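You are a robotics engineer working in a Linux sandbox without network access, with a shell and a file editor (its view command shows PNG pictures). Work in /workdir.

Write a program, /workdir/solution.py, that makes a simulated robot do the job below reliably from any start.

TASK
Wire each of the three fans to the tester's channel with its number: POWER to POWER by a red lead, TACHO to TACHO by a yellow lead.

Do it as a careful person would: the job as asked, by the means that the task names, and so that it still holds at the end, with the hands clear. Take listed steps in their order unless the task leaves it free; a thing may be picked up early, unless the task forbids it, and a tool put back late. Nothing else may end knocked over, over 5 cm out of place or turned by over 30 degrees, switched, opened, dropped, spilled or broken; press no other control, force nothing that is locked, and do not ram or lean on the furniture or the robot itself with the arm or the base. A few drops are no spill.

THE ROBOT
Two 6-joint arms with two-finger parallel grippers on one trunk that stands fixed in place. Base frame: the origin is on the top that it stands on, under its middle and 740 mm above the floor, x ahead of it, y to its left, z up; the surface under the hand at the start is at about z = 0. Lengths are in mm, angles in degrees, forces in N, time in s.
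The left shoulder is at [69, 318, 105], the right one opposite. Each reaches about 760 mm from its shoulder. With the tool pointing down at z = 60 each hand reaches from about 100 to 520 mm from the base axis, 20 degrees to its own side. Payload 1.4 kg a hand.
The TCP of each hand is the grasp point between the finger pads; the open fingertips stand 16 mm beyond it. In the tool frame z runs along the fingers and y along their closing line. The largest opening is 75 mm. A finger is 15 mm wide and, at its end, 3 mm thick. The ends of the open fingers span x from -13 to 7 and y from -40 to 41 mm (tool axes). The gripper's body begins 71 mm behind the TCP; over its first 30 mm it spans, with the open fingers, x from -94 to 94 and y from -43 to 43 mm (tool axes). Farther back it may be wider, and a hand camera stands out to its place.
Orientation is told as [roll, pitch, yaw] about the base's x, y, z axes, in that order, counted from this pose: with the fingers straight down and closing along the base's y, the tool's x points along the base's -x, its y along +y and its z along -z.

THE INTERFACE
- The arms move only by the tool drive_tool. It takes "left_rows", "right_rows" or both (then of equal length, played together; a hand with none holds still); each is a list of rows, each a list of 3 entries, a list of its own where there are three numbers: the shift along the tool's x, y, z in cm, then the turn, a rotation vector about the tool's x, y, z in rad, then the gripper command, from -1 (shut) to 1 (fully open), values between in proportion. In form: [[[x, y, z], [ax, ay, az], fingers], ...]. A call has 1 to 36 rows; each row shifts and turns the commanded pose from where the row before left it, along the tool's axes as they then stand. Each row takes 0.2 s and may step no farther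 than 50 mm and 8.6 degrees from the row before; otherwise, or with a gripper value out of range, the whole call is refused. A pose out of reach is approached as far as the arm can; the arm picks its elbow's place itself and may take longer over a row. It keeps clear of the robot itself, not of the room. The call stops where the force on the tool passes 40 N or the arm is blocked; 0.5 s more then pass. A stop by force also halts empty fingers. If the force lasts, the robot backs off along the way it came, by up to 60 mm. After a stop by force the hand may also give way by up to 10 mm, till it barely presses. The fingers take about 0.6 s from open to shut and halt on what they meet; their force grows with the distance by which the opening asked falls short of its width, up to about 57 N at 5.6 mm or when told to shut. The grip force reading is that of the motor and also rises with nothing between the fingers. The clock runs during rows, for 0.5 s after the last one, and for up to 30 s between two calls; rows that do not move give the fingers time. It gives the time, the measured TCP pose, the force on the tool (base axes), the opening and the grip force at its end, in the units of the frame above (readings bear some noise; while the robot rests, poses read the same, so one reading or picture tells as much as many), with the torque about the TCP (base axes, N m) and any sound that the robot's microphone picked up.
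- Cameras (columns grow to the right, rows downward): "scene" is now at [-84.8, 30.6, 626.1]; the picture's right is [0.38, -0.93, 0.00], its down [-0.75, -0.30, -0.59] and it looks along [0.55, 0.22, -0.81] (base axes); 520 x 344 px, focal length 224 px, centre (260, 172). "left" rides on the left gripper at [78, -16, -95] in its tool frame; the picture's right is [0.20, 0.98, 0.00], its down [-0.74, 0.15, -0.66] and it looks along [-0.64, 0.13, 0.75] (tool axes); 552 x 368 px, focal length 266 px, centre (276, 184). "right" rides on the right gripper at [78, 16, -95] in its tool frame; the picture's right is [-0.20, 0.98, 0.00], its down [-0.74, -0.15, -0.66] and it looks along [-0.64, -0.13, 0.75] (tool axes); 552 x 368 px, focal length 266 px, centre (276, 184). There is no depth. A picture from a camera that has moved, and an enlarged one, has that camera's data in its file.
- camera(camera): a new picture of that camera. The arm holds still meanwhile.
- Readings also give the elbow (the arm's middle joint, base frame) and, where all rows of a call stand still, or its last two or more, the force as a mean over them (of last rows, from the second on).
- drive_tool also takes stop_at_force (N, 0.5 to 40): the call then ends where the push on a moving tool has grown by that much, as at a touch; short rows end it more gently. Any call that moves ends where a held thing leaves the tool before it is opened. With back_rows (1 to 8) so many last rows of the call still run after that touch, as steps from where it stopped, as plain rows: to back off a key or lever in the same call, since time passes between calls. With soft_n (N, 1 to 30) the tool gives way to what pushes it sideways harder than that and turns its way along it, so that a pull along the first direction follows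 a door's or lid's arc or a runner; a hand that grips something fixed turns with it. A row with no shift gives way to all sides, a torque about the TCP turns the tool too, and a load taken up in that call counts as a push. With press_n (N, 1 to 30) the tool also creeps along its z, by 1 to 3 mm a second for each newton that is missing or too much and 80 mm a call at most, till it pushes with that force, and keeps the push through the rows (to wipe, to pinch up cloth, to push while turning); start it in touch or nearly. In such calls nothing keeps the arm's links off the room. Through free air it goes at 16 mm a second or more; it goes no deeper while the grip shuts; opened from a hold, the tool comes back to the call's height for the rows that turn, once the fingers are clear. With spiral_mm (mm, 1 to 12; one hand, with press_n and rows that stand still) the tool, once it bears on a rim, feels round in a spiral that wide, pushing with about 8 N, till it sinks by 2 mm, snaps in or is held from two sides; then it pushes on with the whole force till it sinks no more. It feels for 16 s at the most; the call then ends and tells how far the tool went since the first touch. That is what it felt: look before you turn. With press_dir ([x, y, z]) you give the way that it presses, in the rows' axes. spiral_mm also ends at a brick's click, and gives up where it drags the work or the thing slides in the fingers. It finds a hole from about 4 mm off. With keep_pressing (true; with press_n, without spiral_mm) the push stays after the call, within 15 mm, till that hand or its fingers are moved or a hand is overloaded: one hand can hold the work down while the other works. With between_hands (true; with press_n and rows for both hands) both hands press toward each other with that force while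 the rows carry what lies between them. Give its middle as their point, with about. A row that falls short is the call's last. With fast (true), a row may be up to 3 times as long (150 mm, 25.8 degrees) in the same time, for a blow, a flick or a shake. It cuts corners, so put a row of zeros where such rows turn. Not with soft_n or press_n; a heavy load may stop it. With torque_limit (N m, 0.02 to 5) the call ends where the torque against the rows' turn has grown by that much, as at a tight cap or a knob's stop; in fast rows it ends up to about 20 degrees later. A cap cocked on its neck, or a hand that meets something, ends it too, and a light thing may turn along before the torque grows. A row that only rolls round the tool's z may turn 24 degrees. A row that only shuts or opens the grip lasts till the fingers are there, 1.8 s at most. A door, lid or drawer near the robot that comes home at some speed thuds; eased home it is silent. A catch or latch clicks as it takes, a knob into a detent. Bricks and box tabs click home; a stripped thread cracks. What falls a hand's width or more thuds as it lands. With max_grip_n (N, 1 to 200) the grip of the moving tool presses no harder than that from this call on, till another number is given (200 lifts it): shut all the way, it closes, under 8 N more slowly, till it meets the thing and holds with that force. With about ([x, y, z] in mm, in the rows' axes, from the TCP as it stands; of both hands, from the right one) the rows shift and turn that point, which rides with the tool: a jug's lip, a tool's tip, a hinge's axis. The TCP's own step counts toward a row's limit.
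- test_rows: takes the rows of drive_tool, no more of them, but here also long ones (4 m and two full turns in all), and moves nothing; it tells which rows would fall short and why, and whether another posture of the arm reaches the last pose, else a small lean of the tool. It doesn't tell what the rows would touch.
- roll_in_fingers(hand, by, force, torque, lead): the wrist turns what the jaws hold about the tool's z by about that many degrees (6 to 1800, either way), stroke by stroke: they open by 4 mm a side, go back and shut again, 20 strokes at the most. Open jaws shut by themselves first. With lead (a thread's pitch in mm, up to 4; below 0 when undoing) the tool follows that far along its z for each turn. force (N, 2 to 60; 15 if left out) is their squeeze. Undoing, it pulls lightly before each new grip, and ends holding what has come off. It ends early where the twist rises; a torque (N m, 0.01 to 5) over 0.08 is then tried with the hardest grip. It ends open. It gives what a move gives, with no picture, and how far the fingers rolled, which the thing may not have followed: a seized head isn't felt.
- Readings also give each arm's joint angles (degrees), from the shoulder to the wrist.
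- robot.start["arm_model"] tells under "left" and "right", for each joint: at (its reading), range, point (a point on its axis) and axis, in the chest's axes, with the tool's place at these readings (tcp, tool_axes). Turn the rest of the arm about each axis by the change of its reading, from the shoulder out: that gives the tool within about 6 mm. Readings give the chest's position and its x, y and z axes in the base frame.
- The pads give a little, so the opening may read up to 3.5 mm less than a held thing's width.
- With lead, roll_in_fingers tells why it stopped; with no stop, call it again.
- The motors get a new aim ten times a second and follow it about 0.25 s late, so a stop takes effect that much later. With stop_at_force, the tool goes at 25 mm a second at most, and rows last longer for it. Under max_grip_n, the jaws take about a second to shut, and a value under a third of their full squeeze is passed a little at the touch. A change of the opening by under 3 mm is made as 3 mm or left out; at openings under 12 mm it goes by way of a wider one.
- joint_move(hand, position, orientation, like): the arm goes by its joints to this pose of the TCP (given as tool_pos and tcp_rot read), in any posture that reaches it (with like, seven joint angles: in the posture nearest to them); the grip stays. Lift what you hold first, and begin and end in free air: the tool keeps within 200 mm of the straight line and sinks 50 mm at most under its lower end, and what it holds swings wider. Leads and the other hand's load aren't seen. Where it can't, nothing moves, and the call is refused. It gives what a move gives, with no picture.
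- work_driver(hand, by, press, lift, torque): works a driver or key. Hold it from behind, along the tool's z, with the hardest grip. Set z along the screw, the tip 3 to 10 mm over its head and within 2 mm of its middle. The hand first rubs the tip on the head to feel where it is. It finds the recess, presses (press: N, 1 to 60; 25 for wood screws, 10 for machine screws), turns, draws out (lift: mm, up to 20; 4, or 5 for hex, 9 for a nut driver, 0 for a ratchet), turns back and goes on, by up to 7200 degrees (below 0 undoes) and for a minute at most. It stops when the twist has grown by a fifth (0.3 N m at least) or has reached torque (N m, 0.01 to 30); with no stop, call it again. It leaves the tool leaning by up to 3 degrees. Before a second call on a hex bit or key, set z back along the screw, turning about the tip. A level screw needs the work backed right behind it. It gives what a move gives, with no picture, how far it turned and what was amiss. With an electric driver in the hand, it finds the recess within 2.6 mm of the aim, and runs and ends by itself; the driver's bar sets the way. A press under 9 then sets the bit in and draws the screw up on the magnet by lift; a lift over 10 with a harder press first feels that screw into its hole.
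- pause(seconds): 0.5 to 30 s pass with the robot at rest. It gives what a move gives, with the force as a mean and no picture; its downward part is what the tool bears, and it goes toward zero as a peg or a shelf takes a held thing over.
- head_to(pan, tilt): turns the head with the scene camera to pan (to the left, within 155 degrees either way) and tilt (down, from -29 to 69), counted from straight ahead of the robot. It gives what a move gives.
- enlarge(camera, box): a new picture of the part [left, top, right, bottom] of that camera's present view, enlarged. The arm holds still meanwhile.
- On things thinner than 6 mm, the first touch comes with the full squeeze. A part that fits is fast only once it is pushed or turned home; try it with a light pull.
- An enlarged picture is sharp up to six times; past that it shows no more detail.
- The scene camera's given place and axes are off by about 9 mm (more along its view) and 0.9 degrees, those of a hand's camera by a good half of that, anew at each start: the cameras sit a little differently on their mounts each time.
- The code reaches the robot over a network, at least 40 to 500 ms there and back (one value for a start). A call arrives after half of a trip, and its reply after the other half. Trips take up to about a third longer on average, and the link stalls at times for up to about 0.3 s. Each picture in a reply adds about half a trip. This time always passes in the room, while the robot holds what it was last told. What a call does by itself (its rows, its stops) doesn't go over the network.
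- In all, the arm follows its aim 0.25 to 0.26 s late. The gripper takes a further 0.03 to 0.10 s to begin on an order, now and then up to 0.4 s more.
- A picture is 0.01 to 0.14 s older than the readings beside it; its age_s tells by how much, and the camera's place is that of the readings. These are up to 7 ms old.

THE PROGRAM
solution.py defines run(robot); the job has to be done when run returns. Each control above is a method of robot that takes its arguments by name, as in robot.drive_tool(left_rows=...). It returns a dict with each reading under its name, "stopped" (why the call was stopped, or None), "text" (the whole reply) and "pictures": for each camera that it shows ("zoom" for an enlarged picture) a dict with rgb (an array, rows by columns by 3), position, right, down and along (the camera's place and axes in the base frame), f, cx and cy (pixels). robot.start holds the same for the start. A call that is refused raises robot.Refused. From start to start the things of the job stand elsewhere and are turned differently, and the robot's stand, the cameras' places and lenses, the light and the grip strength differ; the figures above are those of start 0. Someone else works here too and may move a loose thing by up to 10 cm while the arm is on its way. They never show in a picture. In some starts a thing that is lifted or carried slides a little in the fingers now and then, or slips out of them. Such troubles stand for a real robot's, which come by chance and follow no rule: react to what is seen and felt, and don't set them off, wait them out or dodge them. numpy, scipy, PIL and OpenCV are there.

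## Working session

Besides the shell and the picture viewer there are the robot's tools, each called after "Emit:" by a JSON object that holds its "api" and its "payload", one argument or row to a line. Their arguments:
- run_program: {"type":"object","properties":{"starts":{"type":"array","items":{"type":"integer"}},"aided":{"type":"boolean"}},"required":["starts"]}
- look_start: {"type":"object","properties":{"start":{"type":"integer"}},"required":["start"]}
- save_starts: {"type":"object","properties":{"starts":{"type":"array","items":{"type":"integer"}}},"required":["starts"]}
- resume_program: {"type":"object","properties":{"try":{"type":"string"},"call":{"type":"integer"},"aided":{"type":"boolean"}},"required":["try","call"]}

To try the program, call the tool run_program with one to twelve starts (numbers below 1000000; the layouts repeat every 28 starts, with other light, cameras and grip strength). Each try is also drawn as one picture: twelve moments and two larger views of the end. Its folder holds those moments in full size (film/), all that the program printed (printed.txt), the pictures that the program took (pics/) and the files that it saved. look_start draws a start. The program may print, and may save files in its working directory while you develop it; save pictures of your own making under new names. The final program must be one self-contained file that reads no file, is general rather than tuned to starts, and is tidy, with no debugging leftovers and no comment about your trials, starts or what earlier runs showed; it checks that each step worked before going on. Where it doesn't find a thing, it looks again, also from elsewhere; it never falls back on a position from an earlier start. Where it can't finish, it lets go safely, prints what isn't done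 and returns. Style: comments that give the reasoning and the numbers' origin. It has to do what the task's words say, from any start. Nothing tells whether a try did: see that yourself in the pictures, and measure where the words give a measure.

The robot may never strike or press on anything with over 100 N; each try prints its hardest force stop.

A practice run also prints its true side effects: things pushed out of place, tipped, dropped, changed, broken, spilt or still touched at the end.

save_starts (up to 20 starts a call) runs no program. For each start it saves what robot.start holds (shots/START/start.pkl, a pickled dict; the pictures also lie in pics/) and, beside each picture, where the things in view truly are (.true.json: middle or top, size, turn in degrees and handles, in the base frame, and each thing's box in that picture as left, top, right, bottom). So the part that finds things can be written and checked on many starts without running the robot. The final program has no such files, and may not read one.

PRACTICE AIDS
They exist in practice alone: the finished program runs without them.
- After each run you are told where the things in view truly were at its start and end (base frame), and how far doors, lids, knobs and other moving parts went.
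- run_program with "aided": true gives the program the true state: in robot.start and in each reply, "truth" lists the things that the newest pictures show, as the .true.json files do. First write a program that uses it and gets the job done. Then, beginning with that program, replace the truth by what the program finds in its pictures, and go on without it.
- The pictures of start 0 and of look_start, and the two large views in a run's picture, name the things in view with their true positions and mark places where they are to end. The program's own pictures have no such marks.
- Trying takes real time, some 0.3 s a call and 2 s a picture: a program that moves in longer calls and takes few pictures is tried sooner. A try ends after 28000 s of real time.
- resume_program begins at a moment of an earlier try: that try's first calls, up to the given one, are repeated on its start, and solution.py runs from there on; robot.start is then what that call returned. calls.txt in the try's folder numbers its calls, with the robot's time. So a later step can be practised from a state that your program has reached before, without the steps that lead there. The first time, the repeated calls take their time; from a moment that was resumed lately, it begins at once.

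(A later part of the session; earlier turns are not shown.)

```bash
cd /workdir/dev; cat p0_head.py p4_skills.py
```

```text
"""Wires three fans to a run-in tester: POWER to POWER by a red lead, TACHO to TACHO by a yellow one.

Lead by lead, from the middle channel outward, so that no wired cord lies across a later jack:
  1. Find the lead with the hand's camera, and pick one plug up by the rear of its body.
  2. Lift the whole lead, so that its other end comes down on open mat.
  3. A plug picked off the mat lies across the fingers: swing it in line with them against the tester's wall.
  4. Push it into the fan's jack till it snaps. Then the same with the other end and the tester's jack.
At the end the plugs are inspected from the side, and one that stands proud is pulled and plugged anew.

The arms' readings are millimetres and degrees off, while a pin has to meet its hole within a millimetre or two.
So all fine moves are steered by the hand's camera: it gets its own place from the coloured discs round the jacks,
and the place of the held plug from that plug's outline.

Lengths are in mm, angles in degrees, forces in N. Planners compare their options by costs, whose weights only rank
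them: a few points for each millimetre of missing clearance, or degree of missing joint travel.
"""
import collections
import contextlib
import functools
import itertools
import re

import cv2
import numpy as np
from scipy.spatial.transform import Rotation

X, Y, Z = np.eye(3)


# ---------------------------------------------------------------------------------------------------------------------
# The equipment (dimensions measured in pictures of it)
# ---------------------------------------------------------------------------------------------------------------------

# The tester and the fans' stand are screwed down as one "station". Its frame, in which all is planned: the origin is on
# the mat under the middle of the tester's jacks, x points to the fans, y to the left. Both rows are numbered 1 to 3
# from the left, with POWER left of TACHO; each jack faces up, in a disc of its lead's colour.
PANEL_Z, PLATE_Z = 45.0, 5.0
DISC_RADIUS = 12.55
JACKS = {(row, channel, colour): np.array([x, (2 - channel) * pitch + offset, PANEL_Z])
         for row, x, pitch in (("tester", 0.0, 100.0), ("fan", 140.0, 135.0))
         for channel in (1, 2, 3)
         for colour, offset in (("red", 26.0), ("yellow", -26.0))}
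# Boxes, by two corners: the tester, the stand's plate, the row of fans, and the three blocks with the fans' jacks.
STATION_BOXES = np.array([[[-43, -155, 0], [27, 155, PANEL_Z]], [[97, -206, 0], [282, 206, PLATE_Z]],
                          [[222, -200, 0], [282, 200, 140]]]
                         + [[[103, y - 50, 0], [164, y + 50, PANEL_Z]] for y in (-135, 0, 135)], float)
# The back of the bench and its far right corner, where bins and other things stand: kept clear of, and not searched.
BENCH_BOXES = np.array([[[545, -900, 0], [700, 900, 300]], [[345, -700, 0], [545, -345, 80]]], float)

# A plug is a rounded square body with a pin in front and a black, tapered strain relief behind. Its frame has the
# origin where the pin leaves the body, and z along the pin.
BODY_LENGTH, BODY_WIDTH, BODY_ROUNDING = 28.0, 14.0, 3.1
MIDDLE = -Z * BODY_LENGTH / 2
RELIEF_LENGTH, RELIEF_RADII = 10.0, (4.4, 2.6)
CORD_RADIUS = 2.2
PIN = {"red": 10.0, "yellow": 14.0}

# In the tool frame. The fingers taper to a point, which lies a little to the camera's side of the tool's axis.
FINGERTIP = np.array([4.0, 0.0, 15.5])


def name_of(jack):
    row, channel, colour = jack
    return f"{'POWER' if colour == 'red' else 'TACHO'} of {'fan' if row == 'fan' else 'channel'} {channel}"


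# ---------------------------------------------------------------------------------------------------------------------
# Geometry
# ---------------------------------------------------------------------------------------------------------------------

def unit(v):
    v = np.asarray(v, float)
    return v / np.linalg.norm(v, axis=-1, keepdims=True)


def turn(vector):
    """The matrix of a rotation vector."""
    return cv2.Rodrigues(np.radians(np.asarray(vector, float)))[0]


def turn_of(matrix):
    return np.degrees(Rotation.from_matrix(matrix).as_rotvec())


def heading(v):
    return float(np.degrees(np.arctan2(v[1], v[0])))


def wrap(angle):
    return (angle + 180) % 360 - 180


class Pose:
    """A place p with axes R. Called with points of its own frame, it gives them in the outer one."""

    def __init__(self, p, R):
        self.p, self.R = np.array(p, float), R

    def __matmul__(self, other):
        return Pose(self.p + self.R @ other.p, self.R @ other.R)

    def __call__(self, points):
        return np.asarray(points, float) @ self.R.T + self.p

    def inverse(self):
        return Pose(-self.R.T @ self.p, self.R.T)

    def shifted(self, shift):
        return Pose(self.p + shift, self.R)

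    def nudged(self, d):
        """Shifted by d[:3] and turned by d[3:], both in the outer frame; offset_to gives such a d."""
        return Pose(self.p + d[:3], turn(d[3:]) @ self.R)

    def offset_to(self, other):
        return np.r_[other.p - self.p, turn_of(other.R @ self.R.T)]


# ---------------------------------------------------------------------------------------------------------------------
# Picking up
# ---------------------------------------------------------------------------------------------------------------------

# The pads' very ends go on the rear third of the body. The plug then swings about that point when its front is pushed,
# and once it is in line with the fingers, these end 13 mm above the pin, clear of the panel.
GRIP_ON_PLUG = np.array([0.0, 0.0, -20.0])
GRIP_ON_TOOL = np.array([-3.0, 0.0, 9.0])
PICK_OPENING = 30.0  # 8 mm to spare on each side, yet narrow enough to pass between a lead's two plugs
FINGER_ENDS = np.array([[x, side * (PICK_OPENING / 2 + 1.5), z]
                        for x, z in ((4, 16), (-3, 13), (-11, 9)) for side in (-1, 1)])
PLUG_ALONE = 14.8  # a body reads 13 to 14 mm; more is a grip on its corners, or on a cord as well
UPRIGHT = 38  # the greatest pitch at which the wrist can still set a held plug upright over a jack


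def body_distance(points):
    """From a plug's body, in its frame."""
    half = np.array([BODY_WIDTH, BODY_WIDTH, BODY_LENGTH]) / 2
    return np.linalg.norm(np.maximum(np.abs(points - MIDDLE) - half, 0), axis=-1)


def nominal_hold(pitch):
    axes = turn(Y * pitch)
    return Pose(GRIP_ON_TOOL - axes @ GRIP_ON_PLUG, axes)


def hover(plug, axes, height):
    """Short of the grip, midway between straight up and back along the fingers."""
    return Pose(plug.pose(GRIP_ON_PLUG) - axes @ GRIP_ON_TOOL + height * unit(Z - axes[:, 2]), axes)


def grasp_pose(plug, axes, neighbours):
    """The pose for the grip, how far it was raised to stay off the ground, and the fingers' distance from other plugs.

    It goes up to 4 mm deeper where the ground allows, and off centre where a neighbour is in a finger's way.
    """
    pose = Pose(plug.pose(GRIP_ON_PLUG) - axes @ GRIP_ON_TOOL, axes)
    near = [plug] + [other for other in neighbours if np.linalg.norm(other.p - plug.p) < 50]

    def room(shift):
        ends = pose(FINGER_ENDS + shift * Y)
        return min(6, *(body_distance(other.pose.inverse()(ends)).min() for other in near)) - abs(shift) / 20

    shift = max((0, 3, -3, 6, -6, 8.5, -8.5), key=room)
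    sunk = max(support(end) - end[2] for end in pose(FINGER_ENDS + shift * Y))
    return pose.shifted(axes[:, 1] * shift + Z * max(sunk, -4)), sunk, room(shift)


def plan_grasp(arm, plug, neighbours, keep=None):
    """The cost and the tool's axes of the best grip; of similar ones, that nearest to the axes keep.

    Best is a grip that can go straight to a jack. Next, one with the pin to the camera's side, which can be stood up at
    the wall. Any other only serves to lay the plug down better. The pads should meet the body's faces squarely.
    """
    options = []
    for pitch in (25, 35, 48, 62, 70, 80, 90, 100, 115, -35, -48, -62, -70, -80, -90, -100, -110, -120, -130):
        for roll, skew in itertools.product(range(0, 360, 10), (0, 12, -12, 24, -24)):
            axes = plug.pose.R @ turn(Z * roll) @ turn(X * skew) @ turn(-Y * pitch)
            lean = abs((roll + 45) % 90 - 45)
            work = 0 if 0 < pitch < UPRIGHT else 15 if 0 < pitch <= 100 else 75
            cost = work + skew ** 2 / 20 + lean ** 2 / 12 + max(abs(pitch) - 62, 0) ** 2 / 50
            # Within 45 degrees of the vertical; within 31 to the side where the gripper's body would meet the mat.
            if axes[2, 2] < -0.7 and axes[2, 0] < 0.52:
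                options.append((cost + (0 if keep is None else np.linalg.norm(axes - keep) * 10), axes))
    best = (np.inf, None)
    for cost, axes in sorted(options, key=lambda option: option[0]):
        if cost > best[0]:
            break
        pose, sunk, beside = grasp_pose(plug, axes, neighbours)
        q = arm.joints_for(pose)
        travel = min(slack(q), slack(arm.joints_for(hover(plug, axes, 30))))
        if travel < 3 or sunk > 7:
            continue
        room = arm.room(q, PICK_OPENING)
        if room.solid > 0:
            cost += 3 * max(10 - travel, 0) + 5 * max(8 - room.solid, 0) + 5 * max(2 - beside, 0)
            cost += max(-room.cords, 0) / 1.5 + 4 * max(50 - q[2], 0)  # the last for an arm that is nearly stretched
            best = min(best, (cost, axes), key=lambda option: option[0])
    return best


def relocate(arm, plug, neighbours):
    """The plug and its neighbours as they are seen now, from close by; someone may have moved them meanwhile."""
    view = arm.look(plug.p, 130)
    blank_jacks(view, arm.rig.seated)
    hide_fingers(view, arm.here, arm.opening, 1.5)
    spots = [Plug(colour, pose, score) for colour in PIN for score, pose in spot_plugs(view, colour, plug.p[2])]
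    off = {spot: np.linalg.norm(spot.p - plug.p) + 15 * np.linalg.norm(spot.axis - plug.axis) for spot in spots}
    near = sorted((spot for spot in spots if spot.colour == plug.colour and off[spot] < 40), key=off.get)
    for spot in near[:1] + [plug]:
        found = Plug(plug.colour, *fit_any_way(view, plug.colour, spot.pose))
        detail("relocate", found)
        if found.quality > 0.55:
            seen = [Plug(other.colour, other.pose.shifted(found.p - spot.p), other.quality) for other in spots
                    if other.quality > 1.1 and np.linalg.norm(other.p - spot.p) > 11]
            known = [Plug(other.colour, other.pose.shifted(found.p - plug.p), other.quality) for other in neighbours]
            return found, seen + [old for old in known if all(np.linalg.norm(old.p - new.p) > 11 for new in seen)]
    raise Trouble(f"the {plug.colour} plug isn't where it was seen")


def measure_hold(arm, colour, pitch_sigma):
    """Check that the plug is still in the fingers, and see how it sits now. Returns whether it could be made out."""
    if not arm.holds(9):
        raise Trouble(f"the {colour} plug has left the fingers")
    view = arm.look(arm.here(arm.held(MIDDLE)), 75)
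    view.pose = arm.mount
    hide_fingers(view, Pose(0 * Z, np.eye(3)), 13, 0.9)
    hide_other_colour(view, colour, view.scale(FINGERTIP))
    hold, quality = held_plug(view, colour, arm.held, pitch_sigma)
    if pitch_sigma > 5 or quality < 0.75:  # it may have swung about the pads by more than a fit can follow
        pivot = arm.held(GRIP_ON_PLUG)
        for by in (15, -12, 35, 60, 85):
            axes = turn(Y * by) @ arm.held.R
            fit = held_plug(view, colour, Pose(pivot - axes @ GRIP_ON_PLUG, axes), max(pitch_sigma, 8))
            hold, quality = max((hold, quality), fit, key=lambda fit: fit[1])
    detail("hold", hold.p.round(1), round(pitch_of(hold)), round(quality, 2))
    if quality > 0.72:
        arm.held = hold
    return quality > 0.72


def find_hold(arm, colour):
    """Measure a hold that may have changed a lot; where a cord is in the way, look again from higher up."""
    for _ in range(3):
        if measure_hold(arm, colour, 15):
            return
        arm.go(arm.target.shifted([-15, 0, 20]), step=12)
    raise Trouble(f"lost sight of the {colour} plug in the fingers")


def pick(arm, plug, neighbours):
    """Close in on the plug, looking afresh at each stop, and lift it by 45 mm."""
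    arm.opening, axes = PICK_OPENING + 10, None  # wider while looking, so that the fingers don't cover the plug
    for _ in range(3):
        last, axes = axes, plan_grasp(arm, plug, neighbours, axes)[1]
        if axes is None:
            raise Trouble(f"no way to grip the {plug.colour} plug")
        if last is not None and np.linalg.norm(turn_of(axes @ last.T)) < 25:
            break
        arm.travel(hover(plug, axes, 45))
        plug, neighbours = relocate(arm, plug, neighbours)
    note("grasp", plug, "yaw", round(heading(-axes[:, 0])), "tilt/lean", np.degrees(np.arcsin(axes[2, :2] * [-1, 1])).round())
    close = hover(plug, axes, 22)
    if arm.room(arm.joints_for(close)).things < 8:  # beside a wall: narrow at once, and straight from above
        arm.opening, close = PICK_OPENING, grasp_pose(plug, axes, neighbours)[0].shifted(22 * Z)
    arm.correct(close, step=8)
    arm.opening = PICK_OPENING
    direction = heading(plug.axis)
    plug, neighbours = relocate(arm, plug, neighbours)
    axes = turn(Z * np.clip(wrap(heading(plug.axis) - direction), -10, 10)) @ axes
    goal = grasp_pose(plug, axes, neighbours)[0]
    for height in (20, 17, -3):  # twice just above the body, to get in line; then down till the fingertips touch
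        arm.correct(goal.shifted(height * Z), step=8)
    detail("descended", arm.here.offset_to(goal).round(1))
    arm.grip(0, force=20)
    arm.go(arm.target.shifted(15 * Z), step=8)
    if not 11 < arm.reading("width") < PLUG_ALONE:
        arm.grip(PICK_OPENING)
        raise Trouble(f"missed the {plug.colour} plug")
    arm.held = nominal_hold(pitch_of(Pose(0 * Z, axes.T @ plug.pose.R)))
    arm.go(arm.target.shifted(30 * Z), step=12)
    measure_hold(arm, plug.colour, 2)


# ---------------------------------------------------------------------------------------------------------------------
# Keeping the leads in order. A side is 1 for the left of the station and -1 for its right.
# ---------------------------------------------------------------------------------------------------------------------

# A cord is about 380 mm long. With one end in a jack it arches up first, which leaves this much to reach over the mat.
TETHER = 240
FOOTPRINT = patch(range(-36, 16, 3), range(-15, 16, 3))  # of a plug with a finger on each side


def unfitness(arm, place, direction, neighbours):
    """How bad a place on the mat is for a plug that is to be picked up again: for the arm, and for the other leads."""
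    postures = {tilt: arm.joints_for(Pose(place + 3 * Z, tool_axes(direction + 180, tilt))) for tilt in (-15, 5)}
    leads = [other.p - np.outer([-10, 20, 50, 80, 110, 140], other.axis) for other in neighbours]
    crowding = sum(max(60 - np.linalg.norm(lead - place, axis=1).min(), 0) for lead in leads)
< truncated lines 297-325 >
...(40 - arm.room(q).solid, 0) + 60 * tried)

    direction = min(side * np.arange(85, 141, 5), key=cost)
    if arm.held:
        lead.drawn.append(direction)
    x, y, _ = arm.here.p
    note("draw out to", beyond(direction, 250).round(), direction, round(cost(direction)))
    arm.travel(aloft(arm, np.array([min(x, 240), side * max(side * y, 280), 0]), 370), 0.6)
    arm.travel(aloft(arm, beyond(direction, 310), 370), 0.6)
    arm.travel(aloft(arm, beyond(direction, 290), 220), 0.4)


def cord_pose(point, axes):
    """With the pads' ends round that point of a cord, and the lowest corner of the fingers on the mat."""
    pose = Pose(point - axes @ [1, 0, 14], axes)
    return pose.shifted(-Z * pose(FINGER_ENDS * [1, 0.2, 1])[:, 2].min())


def plan_tow(arm, ends):
    """A lead whose plugs are hard to get at is fetched by its cord. Returns the cost, the point and the tool's axes."""
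    options = []
    attitudes = list(itertools.product(range(-45, 46, 15), range(-20, 41, 10), range(-20, 21, 10), (0, 180)))
    for plug, behind in itertools.product(ends, (35, 60, 85, 110)):  # that far, the stiff cord still runs straight
        point = plug.pose(-Z * (BODY_LENGTH + RELIEF_LENGTH + behind)) * [1, 1, 0] + CORD_RADIUS * Z
        for skew, tilt, lean, sense in attitudes:
            axes = turn(Z * (heading(plug.axis) + sense + skew)) @ turn(X * lean) @ tool_axes(0, tilt)
            options.append((behind / 10 + skew ** 2 / 100 + lean ** 2 / 20 + (tilt + 20) ** 2 / 200, point, axes))
    best = (np.inf, None, None)
    for cost, point, axes in sorted(options, key=lambda option: option[0]):
        if cost > best[0]:
            break
        q = arm.joints_for(cord_pose(point, axes))
        travel = min(slack(q), slack(arm.joints_for(cord_pose(point, axes).shifted(30 * Z))))
        if travel > 3 and support(point) == 0:
            room = arm.room(q, PICK_OPENING)
            if room.solid > 3:
                cost += 3 * max(15 - travel, 0) + 3 * max(18 - room.solid, 0) + max(-room.cords, 0) / 1.5
                best = min(best, (cost, point, axes), key=lambda option: option[0])
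    return best


def take_cord(arm, colour, point, axes):
    """Close in on the nearest middle of a cord, looking afresh at each stop, and lift it."""
    arm.opening = PICK_OPENING + 10
    arm.travel(cord_pose(point, axes).shifted(35 * Z))
    for height in (15, 12, -7):  # below zero, so that the soft arm surely has its fingertips on the mat
        view = arm.look(point, 130)
        depth = cv2.distanceTransform(view.mask[colour].astype(np.uint8), cv2.DIST_L2, 3) / view.scale(point)
        ridge = (depth > 0.6 * CORD_RADIUS) & (cv2.dilate(depth, np.ones((31, 31))) < 4)  # no plug's body nearby
        middles = view.on_plane(np.argwhere(ridge)[:, ::-1], CORD_RADIUS)
        off = np.linalg.norm(middles - point, axis=1)
        if off.min(initial=np.inf) > 30:
            raise Trouble(f"the {colour} cord isn't where it was expected")
        point = middles[np.linalg.norm(middles - middles[off.argmin()], axis=1) < 4].mean(0)
        arm.opening = PICK_OPENING
        arm.correct(cord_pose(point, axes).shifted(height * Z), step=8)
    arm.correct(cord_pose(point, axes).shifted(-5 * Z), step=8)
    arm.grip(0, force=30)
    arm.go(arm.target.shifted(45 * Z), step=12)
    note("cord", point.round(), "yaw", round(heading(-axes[:, 0])), "tilt/lean", np.degrees(np.arcsin(axes[2, :2] * [-1, 1])).round(), arm.reading("width"))
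    if not 1 < arm.reading("width") < 12:
        raise Trouble(f"missed the {colour} cord")


def put_down(arm, side):
    """Let go of a cord, low over the open mat beside the tester."""
    place = np.array([30, side * 225, 45])
    arm.travel(Pose(place, tool_axes(heading(place - arm.base))), 0.5)
    arm.grip(PICK_OPENING)
    arm.go(arm.target.shifted(60 * Z))


def lay_down(arm, colour, side, anchor, neighbours):
    """Put the held plug on the open mat, turned for a good grip. anchor is the jack of its other end, if it has one."""
    pitch = pitch_of(arm.held)
    tilt = np.clip(pitch - 90 * np.sign(pitch), -28, 35)  # the plug as level as the hand's body allows
    corners = np.vstack([arm.held(BODY_SHAPE), arm.held([Z * PIN[colour]]), [FINGERTIP]])
    lowest = (corners @ tool_axes(0, tilt).T)[:, 2].min()
    options = []
    for place in plane_grid((-40, 215), (141, 306), BODY_WIDTH / 2, 30).reshape(-1, 3) * [1, side, 1]:
        stretch = 0 if anchor is None else max(np.linalg.norm((place - anchor)[:2]) - TETHER + 20, 0)
        outward = side * 120 if anchor is None else heading(place - anchor)
        for direction in range(0, 360, 15):
            axes = tool_axes(direction + 180 * (pitch > 0), tilt)
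            pose = Pose(np.r_[(place - axes @ arm.held(MIDDLE))[:2], 2 - lowest], axes)
            q = arm.joints_for(pose)
            if slack(q) > 2 and arm.room(q, PICK_OPENING).solid > 10:
                bend = abs(wrap(direction - outward))  # an anchored cord that is bent far springs its plug back
                cost = (3 * stretch + bend / 5 + (anchor is not None) * max(bend - 60, 0) + 4 * max(8 - slack(q), 0)
                        + abs(abs(place[1]) - 275) / 5 + abs(place[0] - 20) / 10
                        + unfitness(arm, place, direction, neighbours))
                options.append([cost, pose, lying(place, direction)])
    if not options:
        raise Trouble("no place to lay the plug")
    for _ in range(3):  # look before letting go: on a cord, the plug would lie askew and be gripped together with it
        chosen = min(options, key=lambda option: option[0])
        _, pose, laid = chosen
        note("lay", Plug(colour, laid, 0), "pitch", round(pitch), "cost", round(chosen[0]))
        arm.travel(pose.shifted(45 * Z), 0.6)
        view = arm.look()
        hide_fingers(view, arm.here, BODY_WIDTH, 3)
        held = (arm.here @ arm.held)(np.vstack([BODY_SHAPE, RELIEF_SHAPE]))
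        view.hidden |= silhouette(view, held, 3 * view.scale(arm.here.p))
        clutter = (view.mask["red"] | view.mask["yellow"]) & ~view.hidden
        for option in options:
            option[0] += 300 * sample(clutter, view.project(option[2](FOOTPRINT))).mean()
        if chosen[0] < min(option[0] for option in options) + 15:
            break
    arm.correct(pose, step=8)
    arm.grip(PICK_OPENING)
    arm.held = None
    arm.go(arm.target.shifted(50 * Z), step=12)
    return Plug(colour, laid, 0.0)


# ---------------------------------------------------------------------------------------------------------------------
# Standing a plug up, and plugging it in
# ---------------------------------------------------------------------------------------------------------------------

WALL_X = STATION_BOXES[0, 1, 0]  # the tester's wall that faces the fans
BESIDE_PLUG = 26.0  # an opening that frees a seated plug and leaves its neighbour, 48 mm away, untouched
PUSH = 25  # toward the firm end of the 6 to 30 N that a push fit takes, and well short of the arm's stop at 40


def at(point, place, tilt):
    """The hand's pose, facing the fans, that brings this point of the tool to that place."""
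    return Pose(place - tool_axes(0, tilt) @ point, tool_axes(0, tilt))


def wall_site(arm, side):
    """The outermost place at the wall where the hand fits between the seated plugs."""
    def room(site):
        return min(arm.room(arm.joints_for(at(FINGERTIP, site + [12, 0, 45], 30)), BODY_WIDTH).solid, 3)

    return max((np.array([WALL_X, side * y, 0]) for y in (140, 100, 50, 0)), key=room)


def stand_up(arm, colour, side):
    """Swing the held plug in line with the fingers.

    Its pin is set against the wall at half height. With the grip eased, the fingertips move up to the wall's top edge,
    and the hand tilts back till the wall lies along the plug. The tester is screwed down, and it takes a few newtons.
    """
    pitch, tip, site = pitch_of(arm.held), arm.held(Z * PIN[colour]), wall_site(arm, side)
    first, last = np.clip(pitch - 35, 15, 38), np.clip(-4 - 0.4 * (pitch - 62), -10, -4)  # the hand's tilts
    while slack(arm.joints_for(at(FINGERTIP, site + [-25, 0, 40], last))) < 3 and last < 10:
        last += 2
    start = at(tip, site + [5, 0, 22], first)
    if abs(arm.here.p[1]) > 155 and arm.here.p[2] < 150:  # come in along the lane, so that the cord trails behind
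        arm.travel(start.shifted([5, side * 90, 35]), 0.6)
    arm.travel(start.shifted([5, 0, 35]), 0.6)
    arm.orient()
    if arm.here(tip)[0] < WALL_X + 6:
        arm.correct(start.shifted([5, 0, 35]), step=8)
    arm.correct(start, step=8)
    arm.grip(0, force=2)
    if pitch - first > 42:  # a pin that is nearly level would rise over the wall before it touched
        arm.correct(start.shifted([-11, 0, 3]), step=4)
    for tilt, gap in ((first - 4, 9), ((first + last) / 2, 4), (last, 0)):
        goal = at(FINGERTIP, site + [gap, 0, 41], tilt)
        for _ in range(5):
            arm.correct(goal.shifted(-3 * X), step=4)
            short, lag = arm.here.offset_to(goal), arm.target.offset_to(arm.here)
            # The soft arm pushes by how far it lags its aim; 42 mm is about 15 N, and must do.
            if (short[0] > -2 - gap / 3 and abs(short[2]) < 4 + gap) or lag[0] > 42:
                break
    arm.grip(0, force=60)
    arm.go(arm.here.shifted(8 * X), Pose(arm.here.p + [22, 0, 45], tool_axes(0, 20)), step=8)
    arm.held = Pose([-1, 0, 29], turn(Y * 25))  # what this should leave, as a first guess for the fit
    find_hold(arm, colour)
    note("push y", site[1], "p0", round(pitch), "tilt", round(last), short[[0, 2, 4]].round(0), lag[[0, 2, 4]].round(0), "->", arm.held.p.round(0), round(pitch_of(arm.held)))


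def insertion_pose(arm, jack, yaw, gap):
    """With the held plug upright, and its pin's tip that far above the jack."""
    return Pose(JACKS[jack] + Z * (PIN[jack[2]] + gap), tool_axes(yaw)) @ arm.held.inverse()


def plan_insertion(arm, jack):
    """The hand's best yaw (the pins are round), or None if the plug can't be pushed home as it is held."""
    best = (-np.inf, None)
    for yaw in range(-90, 91, 10):
        home, above = (arm.joints_for(insertion_pose(arm, jack, yaw, gap)) for gap in (-PIN[jack[2]], 20))
        travel, room = min(slack(home), slack(above)), arm.room(home, BODY_WIDTH)
        if travel > 2 and room.solid > -0.5:
            best = max(best, (min(travel, 12) + min(room.solid, 14) + min(room.cords, 0) / 5 - abs(yaw) / 15, yaw))
    return best[1] if 0 < pitch_of(arm.held) < UPRIGHT + 4 and arm.reading("width") < PLUG_ALONE else None


def press(arm, poses, **options):
    """Push along the held plug through these poses. Returns whether it snapped in."""
    snaps, along = arm.rig.snaps, arm.held.R[:, 2].tolist()
    if arm.drive(poses, press_n=PUSH, press_dir=along, **options):
        # The arm is still sprung. A stop by force relaxes it, and sets the commanded pose to the measured one.
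        arm.drive([arm.aim.shifted(arm.aim.R @ along * depth) for depth in range(1, 7)], stop_at_force=0.5)
    arm.aim = arm.read
    arm.orient(12)
    return arm.rig.snaps > snaps


def rock(arm, colour):
    """Push on while leaning the plug round its pin's tip by a few degrees, which frees one that is canted."""
    tip = Pose(arm.held(Z * PIN[colour]), arm.held.R)
    circle = [[3 * np.sin(a), 3 * np.cos(a)] for a in np.linspace(0, 2 * np.pi, 19)]
    leans = [[0, a] for a in (0, 0, 0, 1, 2, 3, 4, 4)] + circle + [[0, 2]] * 2
    note("rocking")
    return press(arm, [arm.aim @ tip @ Pose(0 * Z, turn([*lean, 0])) @ tip.inverse() for lean in leans])


def insert(arm, jack, yaw, sidestep):
    """One go at pushing the held plug home. Returns whether it has snapped in.

    With a sidestep, the pin comes in low from that side, to sweep away a cord that may be lying across the jack.
    """
    colour = jack[2]

    def pin():
        return (arm.here @ arm.held)(Z * PIN[colour]) - JACKS[jack]

    def above(gap, aside=0):
        return insertion_pose(arm, jack, yaw, gap).shifted(aside * Y)

    arm.grip(0, force=60)
    arm.travel(above(30, sidestep), 0.6)
    arm.orient()
    arm.correct(above(16, sidestep))
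    measure_hold(arm, colour, 3)
    if sidestep:
        for gap, aside in ((3, sidestep), (1.5, sidestep), (1.5, -sidestep / 2)):
            arm.orient(12)
            arm.correct(above(gap, aside))
    # Look and correct till the pin is over the hole, as closely as the joints' friction allows; then set it in.
    for gap in (2.5 if sidestep else 5, 2.5, 2.5, 2.5, 2.5, 2.5):
        arm.orient(12)
        lean = np.degrees(np.linalg.norm((arm.here @ arm.held).R[:2, 2]))
        if np.linalg.norm(pin()[:2]) < 0.8 and lean < 1.5 and pin()[2] < 4.5:
            break
        arm.correct(above(gap))
    for _ in range(3):
        arm.correct(above(-2.5))
        arm.orient(12)
        detail("set in", pin().round(1))
        if pin()[2] < 0.5 and np.linalg.norm(pin()[:2]) < 1.2:
            break
    note("insert", jack, "yaw", yaw, "tip", pin().round(1), round(lean, 1), 0, "->", end="")
    home = press(arm, [arm.aim] * 10, spiral_mm=4)
    note(pin().round(1), home, start="")
    in_hole = np.linalg.norm(pin()[:2]) < 2 - min(pin()[2], 0) / 2
    if home or (in_hole and rock(arm, colour)):
        release(arm, jack, yaw)
        if not home:  # it went in hard, so something may be caught under it
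            verify(arm, [jack])
        return True
    arm.go(arm.here.shifted(35 * Z), step=5)
    return False


def way_out(arm, pose):
    """Two stops on the way up from a seated plug: backward, out from under its cord, as far as the robot allows."""
    back = unit(pose.R[:, 0] * [1, 1, 0])
    ways = [(pose.shifted(12 * share * back + 25 * Z), pose.shifted(45 * share * back + 70 * Z))
            for share in (1, 0.5, 0)]
    return max(ways, key=lambda way: min(12, *(arm.room(arm.joints_for(stop)).robot for stop in way)))


def release(arm, jack, yaw):
    arm.held = None
    arm.rig.seated[jack] = yaw
    arm.grip(BESIDE_PLUG)
    arm.go(*way_out(arm, arm.target), step=12)


def unplug(arm, jack):
    """Take a plug out of its jack by its body, with the grip with which it went in."""
    rig, hold = arm.rig, nominal_hold(20)
    goal = Pose(JACKS[jack] + Z * (rig.proud.get(jack, 0) + 1), tool_axes(rig.seated[jack])) @ hold.inverse()
    arm.opening = BESIDE_PLUG
    near, far = way_out(arm, goal)
    arm.travel(far)
    for pose in (near, goal, goal):
        arm.orient()
        arm.correct(pose, step=8)
    arm.grip(0, force=60)
    if not arm.holds(11):
        arm.grip(BESIDE_PLUG)
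        arm.go(near, far, step=12)
        raise Trouble(f"missed the plug in {name_of(jack)}")
    del rig.seated[jack]
    rig.proud.pop(jack, None)
    arm.held, pops = hold, rig.pops
    arm.go(arm.target.shifted(45 * Z), step=4)
    rig.pops = max(pops, rig.pops - 1)  # this one was meant
    note("unplugged", jack, arm.reading("width"))
```

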